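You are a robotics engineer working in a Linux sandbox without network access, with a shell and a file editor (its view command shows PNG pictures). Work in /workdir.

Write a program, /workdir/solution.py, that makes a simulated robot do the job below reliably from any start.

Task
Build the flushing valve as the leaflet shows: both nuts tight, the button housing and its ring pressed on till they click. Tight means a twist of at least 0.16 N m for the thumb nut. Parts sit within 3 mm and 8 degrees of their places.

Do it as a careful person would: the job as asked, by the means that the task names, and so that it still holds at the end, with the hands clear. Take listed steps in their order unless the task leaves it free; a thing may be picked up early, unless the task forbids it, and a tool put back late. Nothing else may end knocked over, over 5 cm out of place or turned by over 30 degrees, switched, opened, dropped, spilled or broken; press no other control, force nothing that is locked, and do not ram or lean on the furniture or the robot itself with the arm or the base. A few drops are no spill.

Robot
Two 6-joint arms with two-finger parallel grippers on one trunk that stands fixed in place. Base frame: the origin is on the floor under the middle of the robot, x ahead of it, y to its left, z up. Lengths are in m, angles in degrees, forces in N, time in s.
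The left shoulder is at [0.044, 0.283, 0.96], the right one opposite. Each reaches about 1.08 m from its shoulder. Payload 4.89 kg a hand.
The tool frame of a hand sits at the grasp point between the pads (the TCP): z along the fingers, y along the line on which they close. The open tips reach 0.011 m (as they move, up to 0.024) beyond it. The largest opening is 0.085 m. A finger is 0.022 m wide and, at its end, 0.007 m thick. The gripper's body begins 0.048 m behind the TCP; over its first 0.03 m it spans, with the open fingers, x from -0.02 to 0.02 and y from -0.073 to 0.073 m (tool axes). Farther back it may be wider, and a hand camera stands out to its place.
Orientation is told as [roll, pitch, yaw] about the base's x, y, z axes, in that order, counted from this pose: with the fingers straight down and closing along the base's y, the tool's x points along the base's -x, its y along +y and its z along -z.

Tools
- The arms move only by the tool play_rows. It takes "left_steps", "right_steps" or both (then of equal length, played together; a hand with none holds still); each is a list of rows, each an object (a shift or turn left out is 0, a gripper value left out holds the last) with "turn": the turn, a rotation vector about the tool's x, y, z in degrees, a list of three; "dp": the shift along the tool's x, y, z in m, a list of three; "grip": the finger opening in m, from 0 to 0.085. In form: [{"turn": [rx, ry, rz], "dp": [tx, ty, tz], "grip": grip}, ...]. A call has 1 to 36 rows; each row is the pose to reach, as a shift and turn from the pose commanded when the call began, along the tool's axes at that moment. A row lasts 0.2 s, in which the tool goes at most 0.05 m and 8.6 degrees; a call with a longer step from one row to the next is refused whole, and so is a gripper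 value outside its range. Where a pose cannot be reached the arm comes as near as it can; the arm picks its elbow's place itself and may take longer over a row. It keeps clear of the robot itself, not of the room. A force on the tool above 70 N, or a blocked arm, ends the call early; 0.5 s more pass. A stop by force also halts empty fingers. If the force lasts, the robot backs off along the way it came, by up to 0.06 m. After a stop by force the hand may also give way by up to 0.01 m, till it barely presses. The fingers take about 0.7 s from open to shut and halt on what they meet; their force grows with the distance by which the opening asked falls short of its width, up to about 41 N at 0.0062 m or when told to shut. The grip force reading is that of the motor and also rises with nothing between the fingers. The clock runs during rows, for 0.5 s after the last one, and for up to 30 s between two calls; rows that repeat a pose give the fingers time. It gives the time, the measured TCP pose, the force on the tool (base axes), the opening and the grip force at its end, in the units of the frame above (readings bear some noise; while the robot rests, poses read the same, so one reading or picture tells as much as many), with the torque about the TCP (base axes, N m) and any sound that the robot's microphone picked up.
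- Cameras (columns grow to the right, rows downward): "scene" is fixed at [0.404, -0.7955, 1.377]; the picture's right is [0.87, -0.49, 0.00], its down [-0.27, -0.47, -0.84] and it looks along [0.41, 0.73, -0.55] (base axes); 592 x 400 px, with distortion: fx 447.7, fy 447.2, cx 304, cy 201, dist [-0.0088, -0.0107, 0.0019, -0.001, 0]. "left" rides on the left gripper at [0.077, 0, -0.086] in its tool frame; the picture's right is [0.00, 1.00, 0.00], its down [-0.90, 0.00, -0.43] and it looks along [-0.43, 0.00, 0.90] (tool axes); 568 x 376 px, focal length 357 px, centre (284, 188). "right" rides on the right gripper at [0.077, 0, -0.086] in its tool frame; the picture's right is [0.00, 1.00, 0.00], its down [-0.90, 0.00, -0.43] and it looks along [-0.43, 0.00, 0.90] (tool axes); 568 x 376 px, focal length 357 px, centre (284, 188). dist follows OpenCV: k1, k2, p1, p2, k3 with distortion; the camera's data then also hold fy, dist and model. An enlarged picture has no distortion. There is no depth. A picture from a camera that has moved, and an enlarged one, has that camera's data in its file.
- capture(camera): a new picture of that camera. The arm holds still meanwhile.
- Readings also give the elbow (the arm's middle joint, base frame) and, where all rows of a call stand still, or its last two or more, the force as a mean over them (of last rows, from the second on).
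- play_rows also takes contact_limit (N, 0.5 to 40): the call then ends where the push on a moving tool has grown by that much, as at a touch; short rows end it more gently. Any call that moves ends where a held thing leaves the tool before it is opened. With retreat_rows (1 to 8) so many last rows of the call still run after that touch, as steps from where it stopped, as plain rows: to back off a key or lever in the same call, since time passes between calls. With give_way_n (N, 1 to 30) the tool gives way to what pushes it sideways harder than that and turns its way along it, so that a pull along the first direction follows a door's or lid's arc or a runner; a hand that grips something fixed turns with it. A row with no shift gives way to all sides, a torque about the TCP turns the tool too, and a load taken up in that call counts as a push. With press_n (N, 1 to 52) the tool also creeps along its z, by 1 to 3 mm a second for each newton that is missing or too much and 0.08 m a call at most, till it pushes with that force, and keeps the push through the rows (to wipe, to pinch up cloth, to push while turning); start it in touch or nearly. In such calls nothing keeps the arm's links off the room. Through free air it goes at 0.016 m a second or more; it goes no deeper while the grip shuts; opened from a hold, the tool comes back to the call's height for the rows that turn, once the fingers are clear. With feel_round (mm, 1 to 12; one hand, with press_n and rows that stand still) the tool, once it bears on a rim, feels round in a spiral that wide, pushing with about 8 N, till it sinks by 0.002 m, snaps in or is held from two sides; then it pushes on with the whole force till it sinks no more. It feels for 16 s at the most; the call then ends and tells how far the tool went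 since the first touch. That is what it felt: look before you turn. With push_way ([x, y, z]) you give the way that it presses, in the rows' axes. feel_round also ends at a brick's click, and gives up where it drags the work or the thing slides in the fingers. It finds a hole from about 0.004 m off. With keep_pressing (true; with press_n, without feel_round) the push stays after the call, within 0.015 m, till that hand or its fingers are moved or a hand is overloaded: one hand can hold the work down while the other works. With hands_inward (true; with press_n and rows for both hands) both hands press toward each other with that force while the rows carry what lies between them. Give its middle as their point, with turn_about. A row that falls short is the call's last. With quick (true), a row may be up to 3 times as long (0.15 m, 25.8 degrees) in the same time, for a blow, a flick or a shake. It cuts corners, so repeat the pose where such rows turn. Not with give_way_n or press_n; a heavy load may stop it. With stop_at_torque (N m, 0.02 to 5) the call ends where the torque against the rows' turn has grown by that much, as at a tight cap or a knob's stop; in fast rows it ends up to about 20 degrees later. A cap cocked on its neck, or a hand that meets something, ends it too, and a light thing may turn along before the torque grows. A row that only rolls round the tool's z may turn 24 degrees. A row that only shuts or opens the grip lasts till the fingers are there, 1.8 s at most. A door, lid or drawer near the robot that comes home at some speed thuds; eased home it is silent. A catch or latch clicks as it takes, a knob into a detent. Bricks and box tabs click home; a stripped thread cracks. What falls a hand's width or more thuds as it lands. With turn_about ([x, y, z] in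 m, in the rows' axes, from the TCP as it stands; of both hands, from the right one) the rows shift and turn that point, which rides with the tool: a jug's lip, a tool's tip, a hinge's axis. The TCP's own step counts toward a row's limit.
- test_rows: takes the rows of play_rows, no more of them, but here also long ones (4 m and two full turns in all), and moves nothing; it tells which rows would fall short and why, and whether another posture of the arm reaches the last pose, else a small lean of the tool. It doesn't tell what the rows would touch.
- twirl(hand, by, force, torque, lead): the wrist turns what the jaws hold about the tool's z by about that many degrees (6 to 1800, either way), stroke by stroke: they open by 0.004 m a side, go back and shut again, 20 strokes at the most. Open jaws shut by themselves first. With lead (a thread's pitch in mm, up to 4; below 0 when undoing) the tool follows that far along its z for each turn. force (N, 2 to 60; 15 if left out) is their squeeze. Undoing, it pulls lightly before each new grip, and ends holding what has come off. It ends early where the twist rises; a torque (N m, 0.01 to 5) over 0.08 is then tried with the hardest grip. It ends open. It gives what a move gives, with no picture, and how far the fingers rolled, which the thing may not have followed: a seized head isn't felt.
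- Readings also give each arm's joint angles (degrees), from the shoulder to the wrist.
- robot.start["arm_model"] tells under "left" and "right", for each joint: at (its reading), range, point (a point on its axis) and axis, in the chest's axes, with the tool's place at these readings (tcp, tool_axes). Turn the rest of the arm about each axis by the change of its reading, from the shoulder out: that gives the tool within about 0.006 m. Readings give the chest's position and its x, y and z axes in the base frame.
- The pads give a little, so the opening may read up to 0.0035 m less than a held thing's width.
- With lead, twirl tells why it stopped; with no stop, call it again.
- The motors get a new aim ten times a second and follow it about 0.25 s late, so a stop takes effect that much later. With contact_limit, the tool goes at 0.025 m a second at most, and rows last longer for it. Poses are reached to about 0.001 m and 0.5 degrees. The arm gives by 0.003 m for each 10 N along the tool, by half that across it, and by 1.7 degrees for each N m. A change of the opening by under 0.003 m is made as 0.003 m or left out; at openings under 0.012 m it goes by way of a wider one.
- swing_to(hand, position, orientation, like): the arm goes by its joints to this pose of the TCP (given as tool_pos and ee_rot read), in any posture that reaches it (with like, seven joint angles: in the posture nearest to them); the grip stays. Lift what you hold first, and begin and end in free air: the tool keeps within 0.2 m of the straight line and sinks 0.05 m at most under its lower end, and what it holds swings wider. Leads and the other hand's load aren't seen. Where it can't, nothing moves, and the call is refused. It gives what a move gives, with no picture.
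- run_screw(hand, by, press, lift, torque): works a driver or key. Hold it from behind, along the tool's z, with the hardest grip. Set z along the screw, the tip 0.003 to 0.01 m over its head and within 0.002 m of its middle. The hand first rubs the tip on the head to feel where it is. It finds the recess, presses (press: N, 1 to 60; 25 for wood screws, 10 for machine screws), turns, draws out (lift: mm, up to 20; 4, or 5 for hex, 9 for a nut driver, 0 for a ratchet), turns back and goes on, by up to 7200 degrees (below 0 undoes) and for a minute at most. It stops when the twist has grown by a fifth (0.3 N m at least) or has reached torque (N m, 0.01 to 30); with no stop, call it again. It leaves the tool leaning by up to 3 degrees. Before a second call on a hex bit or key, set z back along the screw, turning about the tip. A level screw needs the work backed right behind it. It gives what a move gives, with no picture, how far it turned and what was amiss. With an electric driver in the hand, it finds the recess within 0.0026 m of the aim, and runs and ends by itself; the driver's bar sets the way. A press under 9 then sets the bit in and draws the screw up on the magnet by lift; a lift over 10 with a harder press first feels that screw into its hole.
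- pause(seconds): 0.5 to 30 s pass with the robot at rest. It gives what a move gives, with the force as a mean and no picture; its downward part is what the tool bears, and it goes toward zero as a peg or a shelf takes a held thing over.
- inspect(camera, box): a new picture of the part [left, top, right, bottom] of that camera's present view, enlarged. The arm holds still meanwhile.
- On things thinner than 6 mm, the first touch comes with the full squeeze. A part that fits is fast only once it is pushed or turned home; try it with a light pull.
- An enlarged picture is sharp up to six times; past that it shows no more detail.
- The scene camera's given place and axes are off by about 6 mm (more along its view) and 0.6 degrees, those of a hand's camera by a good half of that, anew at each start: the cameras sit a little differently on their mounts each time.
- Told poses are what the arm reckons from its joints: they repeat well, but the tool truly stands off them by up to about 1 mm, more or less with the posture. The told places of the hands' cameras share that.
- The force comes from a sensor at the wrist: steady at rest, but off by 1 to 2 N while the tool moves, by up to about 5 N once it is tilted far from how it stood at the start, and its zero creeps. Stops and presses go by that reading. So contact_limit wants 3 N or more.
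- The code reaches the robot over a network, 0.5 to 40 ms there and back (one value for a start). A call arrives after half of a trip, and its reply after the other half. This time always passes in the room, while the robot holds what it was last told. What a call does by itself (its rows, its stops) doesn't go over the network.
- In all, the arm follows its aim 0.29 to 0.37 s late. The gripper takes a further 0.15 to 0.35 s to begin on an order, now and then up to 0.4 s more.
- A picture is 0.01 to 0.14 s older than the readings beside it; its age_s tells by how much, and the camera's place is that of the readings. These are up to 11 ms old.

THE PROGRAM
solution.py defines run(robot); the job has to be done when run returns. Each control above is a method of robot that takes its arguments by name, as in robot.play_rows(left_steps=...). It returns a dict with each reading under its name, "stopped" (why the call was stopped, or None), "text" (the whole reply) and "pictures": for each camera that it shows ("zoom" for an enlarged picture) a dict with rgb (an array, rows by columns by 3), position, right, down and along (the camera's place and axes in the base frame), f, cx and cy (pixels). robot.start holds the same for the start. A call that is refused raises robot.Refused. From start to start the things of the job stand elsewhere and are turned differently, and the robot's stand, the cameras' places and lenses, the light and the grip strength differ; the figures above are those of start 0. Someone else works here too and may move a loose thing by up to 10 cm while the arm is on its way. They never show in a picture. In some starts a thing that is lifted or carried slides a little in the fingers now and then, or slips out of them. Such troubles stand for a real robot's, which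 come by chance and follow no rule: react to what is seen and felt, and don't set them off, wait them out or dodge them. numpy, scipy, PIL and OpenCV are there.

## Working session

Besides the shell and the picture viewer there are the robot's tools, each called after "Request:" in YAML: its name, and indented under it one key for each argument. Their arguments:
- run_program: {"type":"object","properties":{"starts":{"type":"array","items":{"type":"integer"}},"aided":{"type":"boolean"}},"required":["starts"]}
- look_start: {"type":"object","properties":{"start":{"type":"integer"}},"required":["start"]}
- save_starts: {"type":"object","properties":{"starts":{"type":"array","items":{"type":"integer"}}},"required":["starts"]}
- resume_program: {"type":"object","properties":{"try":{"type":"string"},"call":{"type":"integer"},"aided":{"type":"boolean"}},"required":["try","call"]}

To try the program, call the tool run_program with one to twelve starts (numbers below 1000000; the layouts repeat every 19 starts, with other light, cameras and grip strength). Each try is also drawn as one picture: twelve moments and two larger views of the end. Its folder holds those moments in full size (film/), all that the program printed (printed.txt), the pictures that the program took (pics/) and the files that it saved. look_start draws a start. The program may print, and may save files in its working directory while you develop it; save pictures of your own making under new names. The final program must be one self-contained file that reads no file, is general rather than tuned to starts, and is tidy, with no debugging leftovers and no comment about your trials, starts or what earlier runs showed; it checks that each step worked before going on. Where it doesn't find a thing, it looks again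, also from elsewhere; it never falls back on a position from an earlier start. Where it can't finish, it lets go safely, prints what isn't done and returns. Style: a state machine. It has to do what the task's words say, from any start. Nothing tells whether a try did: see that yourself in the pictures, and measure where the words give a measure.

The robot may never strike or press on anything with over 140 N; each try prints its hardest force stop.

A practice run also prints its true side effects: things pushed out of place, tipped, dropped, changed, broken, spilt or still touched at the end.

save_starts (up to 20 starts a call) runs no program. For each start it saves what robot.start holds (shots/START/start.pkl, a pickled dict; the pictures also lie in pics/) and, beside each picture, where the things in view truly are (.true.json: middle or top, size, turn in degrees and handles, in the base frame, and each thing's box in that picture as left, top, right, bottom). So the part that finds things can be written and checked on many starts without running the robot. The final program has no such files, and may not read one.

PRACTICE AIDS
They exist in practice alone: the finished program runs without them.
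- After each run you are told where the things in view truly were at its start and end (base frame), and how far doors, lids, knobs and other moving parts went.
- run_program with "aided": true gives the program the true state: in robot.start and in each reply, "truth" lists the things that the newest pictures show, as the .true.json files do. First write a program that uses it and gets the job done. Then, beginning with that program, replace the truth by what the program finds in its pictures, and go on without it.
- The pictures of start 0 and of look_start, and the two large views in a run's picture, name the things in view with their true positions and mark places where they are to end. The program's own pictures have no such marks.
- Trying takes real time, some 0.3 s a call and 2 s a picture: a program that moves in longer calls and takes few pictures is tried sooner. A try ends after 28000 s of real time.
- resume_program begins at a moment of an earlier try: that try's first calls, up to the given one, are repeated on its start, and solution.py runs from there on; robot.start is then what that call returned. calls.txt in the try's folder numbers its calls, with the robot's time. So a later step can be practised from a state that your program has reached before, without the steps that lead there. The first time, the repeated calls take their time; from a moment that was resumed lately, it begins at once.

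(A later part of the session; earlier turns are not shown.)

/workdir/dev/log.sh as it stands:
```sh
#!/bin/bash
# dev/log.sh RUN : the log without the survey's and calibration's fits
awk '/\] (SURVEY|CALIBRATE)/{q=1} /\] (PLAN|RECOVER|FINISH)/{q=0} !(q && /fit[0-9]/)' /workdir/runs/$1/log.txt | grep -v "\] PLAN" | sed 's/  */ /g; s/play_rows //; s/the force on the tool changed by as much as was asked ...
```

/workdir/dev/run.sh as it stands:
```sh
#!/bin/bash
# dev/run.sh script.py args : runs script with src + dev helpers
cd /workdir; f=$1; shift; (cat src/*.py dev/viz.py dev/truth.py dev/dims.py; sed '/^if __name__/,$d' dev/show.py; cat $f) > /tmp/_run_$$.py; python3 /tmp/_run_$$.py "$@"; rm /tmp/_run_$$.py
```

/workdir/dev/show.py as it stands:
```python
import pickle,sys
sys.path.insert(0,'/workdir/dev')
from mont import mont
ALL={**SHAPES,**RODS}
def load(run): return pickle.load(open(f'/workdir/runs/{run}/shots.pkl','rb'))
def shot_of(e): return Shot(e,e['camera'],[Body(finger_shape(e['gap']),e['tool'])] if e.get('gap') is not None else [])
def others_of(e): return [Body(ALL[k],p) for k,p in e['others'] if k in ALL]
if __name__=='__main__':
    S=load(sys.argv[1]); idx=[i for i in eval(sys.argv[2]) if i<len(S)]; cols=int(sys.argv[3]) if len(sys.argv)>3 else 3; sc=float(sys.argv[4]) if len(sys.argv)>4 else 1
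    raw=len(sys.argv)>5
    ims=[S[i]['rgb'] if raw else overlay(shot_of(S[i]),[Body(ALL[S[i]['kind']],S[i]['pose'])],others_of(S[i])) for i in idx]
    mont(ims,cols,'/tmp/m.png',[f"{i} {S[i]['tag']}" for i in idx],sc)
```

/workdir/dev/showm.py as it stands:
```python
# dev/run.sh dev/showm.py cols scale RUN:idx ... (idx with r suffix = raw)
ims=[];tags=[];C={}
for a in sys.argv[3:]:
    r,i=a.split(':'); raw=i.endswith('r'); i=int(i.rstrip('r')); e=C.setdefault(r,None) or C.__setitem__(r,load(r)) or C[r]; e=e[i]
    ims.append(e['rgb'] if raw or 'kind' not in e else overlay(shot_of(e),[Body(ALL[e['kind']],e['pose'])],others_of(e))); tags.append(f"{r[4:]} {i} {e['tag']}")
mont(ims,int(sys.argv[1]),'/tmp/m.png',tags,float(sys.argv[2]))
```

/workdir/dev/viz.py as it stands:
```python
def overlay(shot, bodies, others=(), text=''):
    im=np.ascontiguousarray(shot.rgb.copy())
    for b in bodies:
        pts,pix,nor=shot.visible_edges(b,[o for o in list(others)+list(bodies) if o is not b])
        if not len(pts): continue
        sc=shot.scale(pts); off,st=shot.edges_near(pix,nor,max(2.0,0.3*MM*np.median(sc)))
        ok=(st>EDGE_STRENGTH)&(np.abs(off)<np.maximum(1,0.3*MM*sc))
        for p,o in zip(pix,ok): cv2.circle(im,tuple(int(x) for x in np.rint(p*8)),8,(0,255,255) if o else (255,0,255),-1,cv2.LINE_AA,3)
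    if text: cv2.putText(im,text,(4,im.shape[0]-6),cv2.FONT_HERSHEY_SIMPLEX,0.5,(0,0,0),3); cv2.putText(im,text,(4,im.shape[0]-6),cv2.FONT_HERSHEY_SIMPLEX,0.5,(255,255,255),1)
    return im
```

```bash
cd /workdir && for r in runs/02[15]_*; do echo -n "$r: "; grep -A4 "AIM seal" $r/log.txt | grep -E "grip|fit.* seal|in hand" | head -3 | sed 's/^[^]]*\] *//; s/ at \[.*//; s/ r \[.*//; s/ bias.*//; s/ d \[.*//' | tr '\n' ' ' | sed 's/  */ /g'; echo; done; dev/log.sh 025_start19 200 | awk -F'#' '{split($2,a,"]"); if ((a[1]>=205&&a[1]<=356)) print}' | cut -c9-200 | grep -v SURVEY
```

```text
runs/021_start0: grip 21.3 of 26 force 40.6 fit89 seal sup 0.88 in hand change [ 0.24 0.07 -1.46] [-0.1 0.3 -0. ] 
runs/021_start12: grip 24.4 of 26 force 46.3 fit63 seal sup 0.93 in hand change [-0.02 -0.16 -0.09] [-0.1 0.4 -0. ] 
runs/021_start2: grip 19.9 of 26 force 49.6 fit79 seal sup 0.95 in hand change [ 0.51 -0.04 0.23] [0. 0.3 0. ] 
runs/021_start6: grip 21.8 of 26 force 60.0 fit60 seal sup 0.96 in hand change [-0.91 -0.84 0.45] [-0.1 0.1 -0. ] 
runs/021_start7: grip 24.1 of 26 force 59.2 fit76 seal sup 0.95 in hand change [ 0.34 0.4 -0.76] [0.1 0.5 0. ] 
runs/021_start9: grip 20.3 of 26 force 31.1 fit50 seal sup 0.87 in hand change [-0.04 0.17 0.4 ] [-0.2 0.3 -0. ] 
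runs/025_start10: grip 22.8 of 26 force 44.6 fit67 seal sup 0.97 c 0.92 in hand change [0.02 0.11 0.25] [-0.1 0.3 -0. ] 
runs/025_start11: grip 17.6 of 26 force 47.8 fit56 seal sup 0.95 c 0.90 in hand change [0.02 0.02 0.91] [0. 0.2 0. ] 
runs/025_start14: grip 23.8 of 26 force 38.1 fit60 seal sup 0.97 c 0.96 in hand change [-0.12 1.1 0.13] [ 0. 0.1 -0. ] 
runs/025_start16: grip 20.5 of 26 force 44.9 fit67 seal sup 0.89 c 0.84 in hand change [ 3.09 0.01 -3.92] [0. 1. 0.] 
runs/025_start18: grip 21.2 of 26 force 61.1 fit68 seal sup 0.93 c 0.85 in hand change [ 0.68 -0.42 -0.7 ] [-0. 0.4 -0. ] 
runs/025_start19: grip 21.3 of 26 force 47.7 fit88 seal sup 0.84 c 0.69 in hand change [ 0.67 -0.06 -0.51] [-0.1 0.6 -0. ] 
runs/025_start20: grip 24.0 of 26 force 40.9 fit65 seal sup 0.84 c 0.67 in hand change [ 0.53 -0.13 -0.38] [0. 0.5 0. ] 
runs/025_start21: grip 21.3 of 26 force 45.5 fit82 seal sup 0.82 c 0.62 in hand change [ 0.82 -0.18 -0.42] [0.1 0.5 0. ] 
#205] fit87 seal sup 0.96 c 0.92 d [ 0.3 -0.5 -0.5] r [0.1 0.1 0. ] at [687.9 177.9 740.9]
#209] grip 21.6 of 26 force 47.6
#210] grip 21.3 of 26 force 48.2
#210] AIM seal left
#212] grip 21.3 of 26 force 47.7
#213] fit88 seal sup 0.84 c 0.69 d [-0.7 0.1 0.5] r [0.2 0.6 0. ] at [831.5 -1.5 918.1]
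#213] in hand change [ 0.67 -0.06 -0.51] [-0.1 0.6 -0. ] bias [-0.3 -0. 0.5]
#214] fit89 base sup 0.87 c 0.85 d [-0.4 0.1 0.6] r [0.1 0. 5.9] at [791.9 5.8 741.9]
#215] fit90 pin sup 0.93 c 0.83 d [-0.1 -0.1 -0. ] r [ 0. 0. -0.] at [791.8 5.7 741.3]
#215] INSERT seal left
#221] {'contact_limit': 5} stopped= TOUCH [] F [-0.1, 0.2, -0.1] T [-0.02, -0.02, -0.01] z [0.7928, 0.0059, 0.8508] gap 0.0216
#221] grip 21.6 of 26 force 47.9
#221] over seat 50.50 F [-0.1 0.2 -0.1]
#223] {'contact_limit': 5} stopped= TOUCH [] F [0.3, 0.5, 0.5] T [-0.01, 0.08, 0.0] z [0.7931, 0.0058, 0.8487] gap 0.024
#223] CHECK seal left
#228] fit91 base sup 0.78 c 0.74 d [ 0. -0.3 0.2] r [0. 0. 6.1] at [792. 5.6 741.6]
#229] fit92 seal sup 0.24 c 0.16 d [-3.1 1.1 1.7] r [ 0. -0. 0.] at [788.9 6.5 773. ]
#229] SETBACK the seal is not where it was
#229] RECOVER seal left
#274] found [('seal', array([792., 5., 814.]), 12), ('large float', array([764., 230., 741.]), 0)]
#274] -> PICK ('seal', 'left', 0) None 1.3s
#274] PICK seal left
#279] fit118 seal sup 0.93 c 0.89 d [ 0.2 -0.1 0.3] r [-0.8 0.1 0. ] at [792.3 5.2 814.8]
#282] fit119 seal sup 0.96 c 0.94 d [ 0.4 0. -0. ] r [-0. 0. -0.] at [792.6 5.3 814.8]
#286] grip 25.2 of 26 force 47.8
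#287] {'contact_limit': 8} stopped= TOUCH [] F [0.3, -0.5, -0.7] T [0.1, 0.05, -0.04] z [0.7945, 0.0122, 0.8496] gap 0.0213
#287] SETBACK the seal did not come up
#287] RECOVER seal left
#332] found [('seal', array([793., 4., 816.]), 21), ('large float', array([764., 230., 741.]), 0)]
#332] -> PICK ('seal', 'left', 0) None 1.2s
#332] PICK seal left
#337] fit147 seal sup 0.91 c 0.87 d [0.1 0.2 0.3] r [-0.5 0.3 -0.1] at [792.8 4.5 816.5]
#340] fit148 seal sup 0.96 c 0.95 d [0.2 0.2 0.4] r [-0.1 -0.1 0. ] at [792.9 4.7 816.9]
#344] grip 25.2 of 26 force 48.2
#345] grip 21.3 of 26 force 47.8
#345] AIM seal left
#347] grip 21.6 of 26 force 48.4
#348] fit149 seal sup 0.69 c 0.57 d [-2.5 1.4 0. ] r [ 0.2 0.8 -0. ] at [833.5 -2.6 919.4]
#348] in hand change [-1.39 0.85 -1.07] [ -0. -24.2 0. ] bias [0. 0. 0.]
#349] fit150 base sup 0.88 c 0.87 d [ 0.1 -0.3 0.6] r [ 0. -0.1 6. ] at [792.8 4.4 742. ]
#349] SETBACK the seal can't be fitted as it is held
#349] RECOVER seal left
#349] SET_DOWN seal left
#352] grip 20.7 of 26 force 46.9
#353] fit151 seal sup 0.63 c 0.48 d [0.9 0.9 1. ] r [ 0.6 -0. -0. ] at [884.6 137.9 780.1]
#354] {'contact_limit': 4} stopped= TOUCH [] F [0.1, -0.5, -0.3] T [0.07, 0.08, -0.04] z [0.8874, 0.1497, 0.78] gap 0.0213
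#354] grip 21.3 of 26 force 47.9
#355] fit152 seal sup 0.66 c 0.53 d [1. 1. 0.7] r [ 1.1 -0.1 -0. ] at [885.3 137.6 752.1]
#355] in hand change [ 1.39 -0.75 2.41] [-0.1 23.9 -0. ] bias [0. 0. 0.]
```

```bash
cd /workdir && dev/run.sh dev/showm.py 3 0.9 025_start19:88r 025_start19:88 025_start21:82r 025_start21:82 025_start20:65r 025_start20:65 025_start10:67r 025_start19:92r 025_start19:149r
```

```text
(no output)
```

View /tmp/m.png

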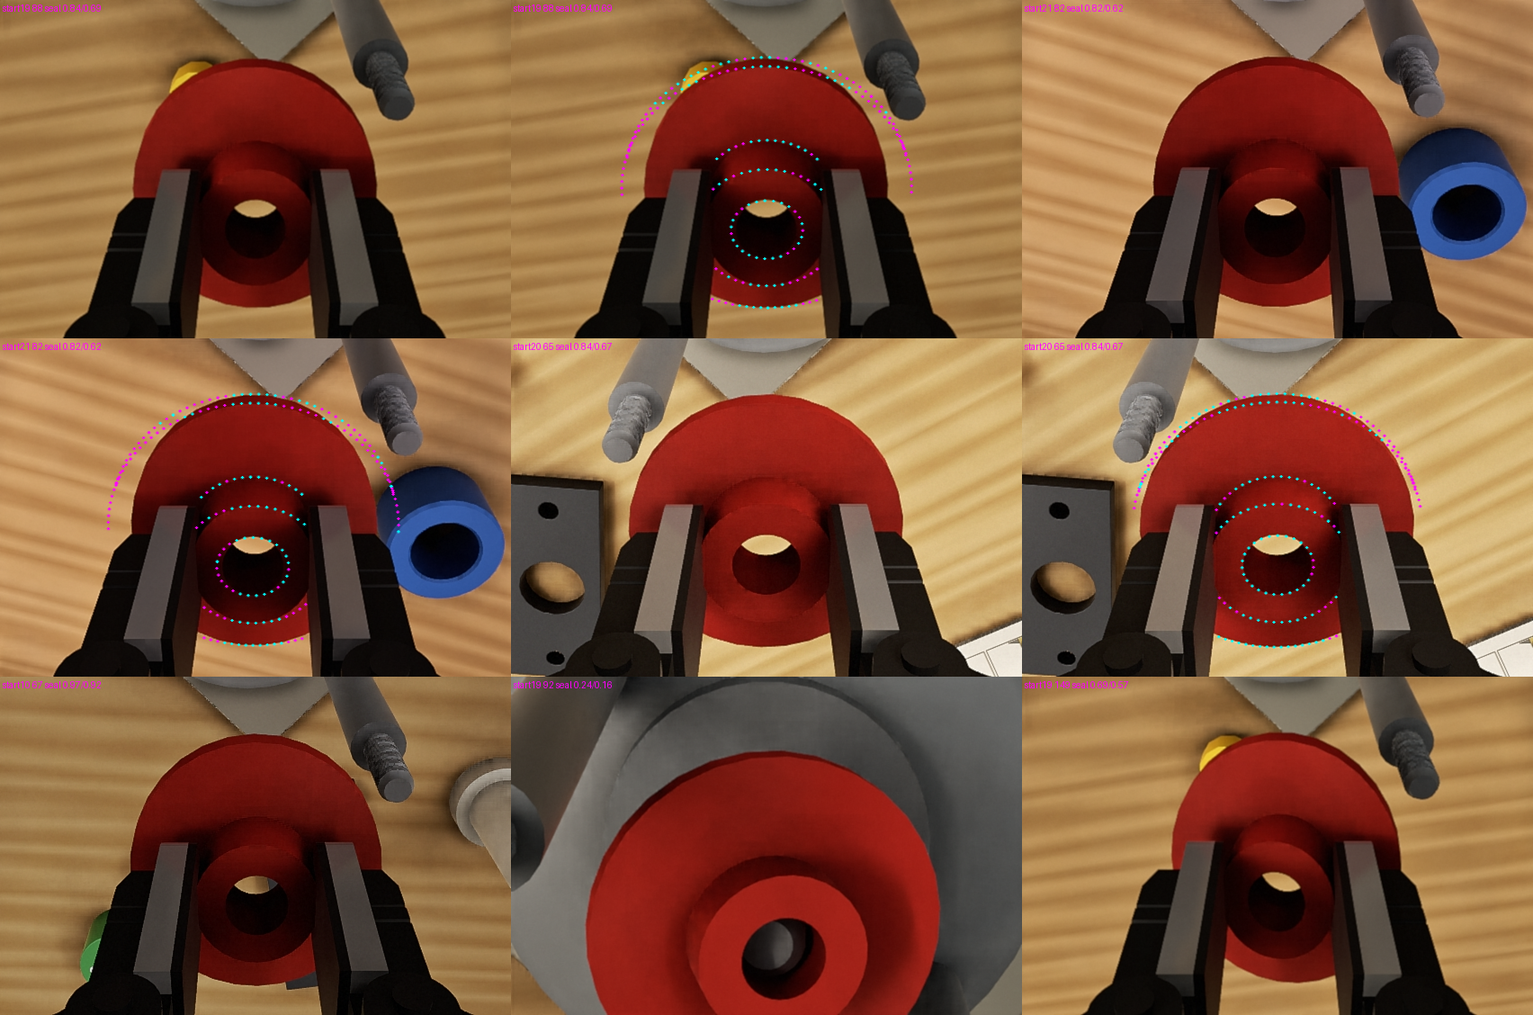

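```bash
cd /workdir && dev/log.sh 025_start14 200 | awk -F'#' '{split($2,a,"]"); if ((a[1]>=492&&a[1]<=620)) print}' | cut -c9-170 | grep -v "SURVEY\|grip\|base sup"; dev/log.sh 025_start20 200 | awk -F'#' '{split($2,a,"]"); if ((a[1]>=492&&a[1]<=545)) print}' | cut -c9-170 | grep -v "SURVEY\|grip\|base sup"
```

```text
#495] AIM small button right
#499] fit137 small button sup 0.94 c 0.90 d [-0.6 -1.3 1.8] r [ 0.6 -0.3 0.1] at [746.4 14.6 941.3]
#499] in hand change [-1.41 -0.42 -1.77] [-0.2 0.7 -0.1] bias [-0.3 -0. 0.5]
#501] fit139 housing sup 0.87 c 0.82 d [-0.3 -0.6 0. ] r [ 0. -0. -0.] at [753.3 48.8 886. ]
#501] INSERT small button right
#505] over seat -0.90 F [-1.2 -0.3 2.5]
#505] CHECK small button right
#511] fit141 small button sup 0.98 c 0.92 d [-0.1 1.9 0.9] r [-0. -0.1 -0.8] at [753.6 49.9 912.9]
#511] seated off [0.11 1.47 0. ]
#511] -> PICK ('large button', 'right', 0) None 0.0s
#511] PICK large button right
#515] fit142 large button sup 1.00 c 0.98 d [ 1.4 -2.3 -1.6] r [-0.1 0. 7.9] at [ 892.8 -267.1 739.5]
#518] fit143 large button sup 1.00 c 0.98 d [ 0.7 0.6 -0.8] r [-0. 0. 0.1] at [ 893. -267. 740.2]
#523] AIM large button right
#527] fit144 large button sup 0.88 c 0.83 d [-1.1 0.7 -0.3] r [-0.4 -2.2 -0.4] at [719. 54.3 952.9]
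#527] in hand change [-1.15 -0.52 0.3 ] [-0.1 2.2 0.4] bias [-0.6 -0. 0.8]
#529] fit146 housing sup 0.96 c 0.95 d [-0.9 0.1 -0. ] r [-0. -0. -0.] at [753.9 48.7 886. ]
#529] INSERT large button right
#535] {'contact_limit': 5} stopped= TOUCH [] F [-0.9, -0.5, 1.5] T [0.11, -0.14, 0.01] z [0.7491, 0.0492, 0.9573] gap 0.0402
#535] over seat 9.92 F [-0.9 -0.5 1.5]
#535] AIM large button right
#538] fit147 large button sup 0.91 c 0.86 d [-0.1 0. -0.3] r [-0.3 -1.8 -0.2] at [721. 53.6 952.5]
#538] in hand change [-0.13 -0. 0.34] [-0. 1.8 0.2] bias [-0.6 -0. 0.8]
#540] fit149 housing sup 0.95 c 0.93 d [-0.8 0.2 -0. ] r [-0. -0. 0.] at [753.7 48.7 885.9]
#540] INSERT large button right
#546] {'contact_limit': 5} stopped= TOUCH [] F [-0.4, -0.3, 1.1] T [0.03, -0.06, -0.01] z [0.7504, 0.0496, 0.9565] gap 0.0402
#546] over seat 8.63 F [-0.4 -0.3 1.1]
#546] AIM large button right
#549] fit150 large button sup 0.94 c 0.90 d [ 0.4 -0. 0.4] r [0.1 1. 0.8] at [721.4 53.5 953.2]
#549] in hand change [ 0.38 -0.03 -0.39] [-0.1 -1. -0.8] bias [-0.6 -0. 0.8]
#551] fit152 housing sup 0.94 c 0.91 d [-0.8 0.2 0.2] r [-0. -0. 0.] at [753.8 48.5 886.1]
#551] INSERT large button right
#557] {'contact_limit': 5} stopped= TOUCH [] F [-0.9, -0.4, 1.3] T [0.06, -0.15, 0.0] z [0.75, 0.0491, 0.9562] gap 0.0402
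#557] over seat 8.77 F [-0.9 -0.4 1.3]
#557] SETBACK the large button does not go in
#557] RECOVER large button right
#557] SET_DOWN large button right
#560] fit153 large button sup 0.96 c 0.93 d [-0.3 0. -0.2] r [ 0. 0.6 -0.4] at [755.6 -86.6 780.7]
#560] in hand change [-0.29 0.03 0.19] [-0. -0.6 0.4] bias [-0.6 -0. 0.8]
#561] {'contact_limit': 4} stopped= TOUCH [] F [-0.5, -0.2, 0.9] T [0.04, -0.12, 0.01] z [0.7535, -0.0859, 0.7764] gap 0.0402
#565] fit154 large button sup 1.00 c 0.98 d [ 0.2 1. -1.1] r [0. 0.1 7.9] at [757.8 -86.5 739.9]
#602] found [('large button', array([757., -86., 765.]), 180)]
#602] -> PICK ('large button', 'right', 145) [ 0.759 -0.122] 0.0s
#602] PICK large button right
#605] fit165 large button sup 0.96 c 0.91 d [ 1.3 0.4 -1.7] r [ 0.2 -0.5 7.9] at [758.2 -86.8 763.4]
#608] fit166 large button sup 0.99 c 0.97 d [ 2.5 -0.2 -0.7] r [ 0.1 -0.5 0.2] at [758.7 -86.6 764.3]
#613] SET_DOWN large button right
#616] SETBACK the large button is not in the fingers
#616] RECOVER large button right
#617] {} stopped= the held thing left the tool; the commanded pose is now the measured o [] F [1.2, 1.0, 0.1] T [-0.15, 0.1, 0.12] z [0.7601, -0.1244, 0.8033] gap
#494] fit138 small button sup 0.99 c 0.97 d [ 0. 0.1 -2.3] r [ 0.2 -0. 0.3] at [ 842.1 -152.5 936.9]
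#494] in hand change [-0.07 0.12 2.26] [-0.2 -0.1 -0.3] bias [-0.3 0. 0.5]
#496] fit140 housing sup 0.91 c 0.87 d [0.6 0.2 0. ] r [-0. 0. -0.] at [ 810.3 -160.2 886.2]
#496] INSERT small button right
#502] over seat -0.10 F [0.9 0.7 2.7]
#502] CHECK small button right
#508] fit142 small button sup 1.00 c 0.96 d [-1.1 -0.4 0.4] r [-0.1 -0. 0.1] at [ 810.1 -160.7 912.5]
#508] seated off [0.47 0.03 0. ]
#508] -> PICK ('large button', 'right', 0) None 0.0s
#508] PICK large button right
#511] fit143 large button sup 0.99 c 0.98 d [ 0.7 1.3 -0.6] r [-0. -0. 7.7] at [ 696.3 -213.9 740.5]
#514] fit144 large button sup 0.96 c 0.92 d [ 0.5 0.5 -0.5] r [ 0. -0. 0.1] at [ 696.5 -213.6 740.6]
#518] AIM large button right
#522] fit145 large button sup 0.99 c 0.97 d [-0.1 0.7 -0.1] r [-1.2 -0.2 -0.2] at [ 817.2 -191.1 954.2]
#522] in hand change [0.7 0.02 0.12] [ 0. -1.2 0.1] bias [-0.3 -0. 0.5]
#524] fit147 housing sup 0.88 c 0.84 d [-0.3 -0.6 0. ] r [0. 0. 0.] at [ 810.5 -160.7 886.2]
#524] INSERT large button right
#530] {'contact_limit': 5} stopped= TOUCH [] F [0.5, 0.3, -0.2] T [-0.05, 0.11, 0.03] z [0.8089, -0.1554, 0.9568] gap 0.0399
#530] over seat 9.72 F [ 0.5 0.3 -0.2]
#530] AIM large button right
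#533] fit148 large button sup 0.96 c 0.91 d [-0. -0.1 -0.2] r [ 0. 0. -0.1] at [ 817.5 -190.5 952.8]
#533] in hand change [-0.11 -0.05 0.21] [0. 0.1 0.1] bias [-0.3 -0. 0.5]
#535] fit150 housing sup 0.90 c 0.83 d [-0.3 -0.8 -0.1] r [0. 0. 0.] at [ 810.6 -160.5 886. ]
#535] INSERT large button right
#541] over seat 0.13 F [ 0.1 -0.2 3.5]
#541] CHECK large button right
```

```bash
cd /workdir && dev/log.sh 025_start20 220 | awk -F'#' '{split($2,a,"]"); if ((a[1]>=290&&a[1]<=297)||(a[1]>=412&&a[1]<=438)) print}' | cut -c9-200 | grep -v "SURVEY\|grip\|base sup"; grep -h "over seat" -B6 runs/02[15]*/log.txt | grep -A6 "INSERT nut" | grep -o "over seat [0-9.]*" | cut -c11- | tr '\n' ' '
```

```text
#291] fit90 small float sup 0.92 c 0.87 d [-0.8 -1. -0. ] r [-0.1 0.1 0. ] at [ 810.9 -160. 831.1]
#291] seated off [ 0.83 -0.77 0. ]
#291] -> PICK ('bridge', 'right', 0) None 0.0s
#291] PICK bridge right
#294] fit91 bridge sup 0.97 c 0.95 d [ 3.8 -0.5 0.9] r [0.1 0.1 7.8] at [ 908.3 -344.5 740.9]
#296] {'contact_limit': 5} stopped= TOUCH [] F [0.6, 0.4, 0.5] T [-0.11, 0.1, 0.03] z [0.9085, -0.3443, 0.7677] gap 0.0665
#296] SETBACK the right arm was stopped: stopped in row 1 (right hand): TOUCH 
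#296] RECOVER bridge right
#414] AIM nut right
#417] fit121 nut sup 0.99 c 0.95 d [ 0.1 0.4 -0.6] r [-0.1 0.1 0. ] at [813.2 -95.9 920.6]
#417] in hand change [-0.39 0.06 0.62] [-0. 0.1 0. ] bias [ 0. -0. -0.1]
#419] fit123 stud sup 1.00 c 0.94 d [-0.1 0.5 0. ] r [-0. 0. 0.] at [ 800.2 -117.2 741.2]
#419] INSERT nut right
#425] {'contact_limit': 5} stopped= TOUCH [] F [0.4, 0.5, -0.9] T [-0.1, 0.07, 0.01] z [0.8, -0.1177, 0.9312] gap 0.0248
#425] over seat 12.58 F [ 0.4 0.5 -0.9]
#425] AIM nut right
#428] fit124 nut sup 0.99 c 0.96 d [ 0.3 0.4 -0.1] r [ 1.5 -0.9 0. ] at [813.3 -95.9 921.2]
#428] in hand change [-0.48 -0.01 0.1 ] [-0.1 -1.7 0. ] bias [ 0. -0. -0.1]
#430] fit126 stud sup 1.00 c 0.94 d [ 0.1 0.7 -0.1] r [-0. 0. 0.] at [ 800.1 -117. 741.1]
#430] INSERT nut right
#436] {'contact_limit': 5} stopped= TOUCH [] F [0.3, 0.7, -0.6] T [-0.13, -0.03, 0.03] z [0.7998, -0.1161, 0.9255] gap 0.0248
#436] over seat 6.77 F [ 0.3 0.7 -0.6]
#436] TIGHTEN nut right
7.21 7.69 7.05 7.46 6.67 12.40 8.88 6.73 7.25 7.15 7.07 6.81 6.85 7.49 7.18 7.07 7.20 7.04 6.91 6.95 7.22 6.92 12.58 6.77 6.97 12.74 6.53 
```

```bash
cd /workdir && cat dev/ed.py && cat dev/dry.sh dev/t2.py dev/t8.py
```

```text
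def sub(f,a,b):
    f='/workdir/src/'+f; s=open(f).read(); assert s.count(a)==1,(f,a,s.count(a)); open(f,'w').write(s.replace(a,b))
def between(f,a,b,new):
    f='/workdir/src/'+f; s=open(f).read(); i=s.index(a); j=s.index(b,i); open(f,'w').write(s[:i]+new+s[j:])
#!/bin/bash
cd /workdir; cat src/*.py dev/truth.py dev/t2.py > /tmp/t2.py; (python3 /tmp/t2.py 'range(0,19,2)' > /tmp/o1 2>&1 & python3 /tmp/t2.py 'range(1,19,2)' > /tmp/o2 2>&1; wait); sort -n /tmp/o1 /tmp/o2
import pickle,json,glob,sys,time
class FakeRobot:
    Refused=RuntimeError
    def __init__(s,k): s.start=pickle.load(open(f'/workdir/shots/{k}/start.pkl','rb'))
def layout(k):
    seen=[]
    for f in glob.glob(f'/workdir/shots/{k}/pics/*.true.json'):
        for t in json.load(open(f))['things']:
            if not any(t['name']==u['name'] and t['centre']==u['centre'] for u in seen): seen.append(t)
    return true_parts(seen)
def dry(k,parts=None):
    j=Job(FakeRobot(k)); b=j.bench
    P=parts or layout(k); b.base=[p for p in P if p.kind=='base'][0]; b.loose=[p for p in P if p.kind!='base']; b.table=BoxTable(P); j.surveyed=True
    log=[f'n={len(P)}']; slow=0
    def lean(h): return int(round(angle_between(h.in_hand[:3,2],-EZ)))
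    try:
        for _ in range(40):
            t0=time.time(); st=j.plan(); h=j.hold; slow=max(slow,time.time()-t0)
            if st is State.FINISH: break
            if st is State.CALIBRATE: h.arm.calibrated_from=h.arm.distance_to(b.base.place); log.append(f'cal {h.arm.side[0]}{h.arm.calibrated_from:.2f}')
            elif st is State.DRAW_BASE: log.append(f'drag {h.arm.side[0]}{lean(h)} {np.round((j.base_spot-b.base.place)[:2]*100)}'); b.move_valve(b.drawn(h,b.post_shift(h,j.base_spot)))
            elif j.set_down_at is not None:
                p=h.part; log.append(f'{p.kind}:{h.arm.side[0]}{lean(h)} g{GRIPS[p.kind].index(h.grip) if h.grip in GRIPS[p.kind] else 'P'} t{tilt(p.pose):.0f}>{tilt(j.set_down_at):.0f} {norm(j.set_down_at[:3,3]-p.place)*100:.0f}cm'); p.pose=j.set_down_at if not 1<tilt(j.set_down_at)<75 else level(j.set_down_at,TABLE_Z)
            else: seat,_=b.way_in(h,j.step); h.part.pose=seat; j.count_as_fitted(h.part)
        else: log.append('LOOP')
    except Setback as e: log.append(f'SETBACK {j.step.kind} {e}')
    print(k,'; '.join(log),f'{slow:.1f}s',flush=True)
if __name__=='__main__':
    for k in eval(sys.argv[1]): dry(k)
# tipped parts: plan from a state in which the step's part lies near the valve
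def prepared(k,upto):
    j=Job(FakeRobot(k)); b=j.bench
    P=layout(k); b.base=[p for p in P if p.kind=='base'][0]; b.loose=[p for p in P if p.kind!='base']; b.table=BoxTable(P); j.surveyed=True
    for a in j.arms: a.calibrated_from=0.5
    while True:
        st=j.plan(); h=j.hold
        if st is State.DRAW_BASE: b.move_valve(b.drawn(h,b.post_shift(h,j.base_spot)))
        elif j.set_down_at is not None: h.part.pose=j.set_down_at
        else:
            yield j
            seat,_=b.way_in(h,j.step); h.part.pose=seat; j.count_as_fitted(h.part)
            if len(b.fitted)==len(STEPS): return
import copy
def trial(j0,angle,rng):
    j=copy.copy(j0); b=j.bench=copy.copy(j0.bench); b.loose=[Part(p.kind,p.pose) for p in b.loose]; b.fitted=list(b.fitted)
    part=b.loose[j0.bench.loose.index(j0.hold.part)]
    for _ in range(200):
        part.pose=resting(part.kind,b.base.place+rng.uniform(0.08,0.2)*direction(rng.uniform(0,360)),turn(EZ,rng.uniform(0,360))@turn(EY,angle))
        if all(distance_from(footprint(o.outline),part.outline)>0.004 and distance_from(footprint(part.outline),o.outline)>0.004 for o in b.parts(but=[part])) and b.table.lo[0]<part.middle[0]<b.table.hi[0]-0.03: break
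    log=[]; t0=time.time()
    lean=lambda h,w:int(round(angle_between(h.tool_for(w)[:3,2],-EZ)*np.sign(h.tool_for(w)[2,0])))
    try:
        for _ in range(6):
            st=j.plan(); h=j.hold
            if j.set_down_at is None: log.append('OK'); break
            p=h.part; w=j.set_down_at
            log.append(f'{"" if p is part else p.kind}{h.arm.side[0]}({lean(h,p.pose)}>{lean(h,w)}) t{tilt(w):.0f}'); p.pose=w if not 1<tilt(w)<75 else level(w,TABLE_Z)
    except Setback as e: log.append('FAIL')
    return ' '.join(log)+f' {time.time()-t0:.0f}s'
if __name__=='__main__':
    for k in eval(sys.argv[1]):
        rng=np.random.default_rng(k)
        for j in prepared(k,0):
            for angle in TIPPED[j.step.kind]: print(f'{j.step.kind} {angle}: [{k}]',trial(j,angle,rng),flush=True)
```

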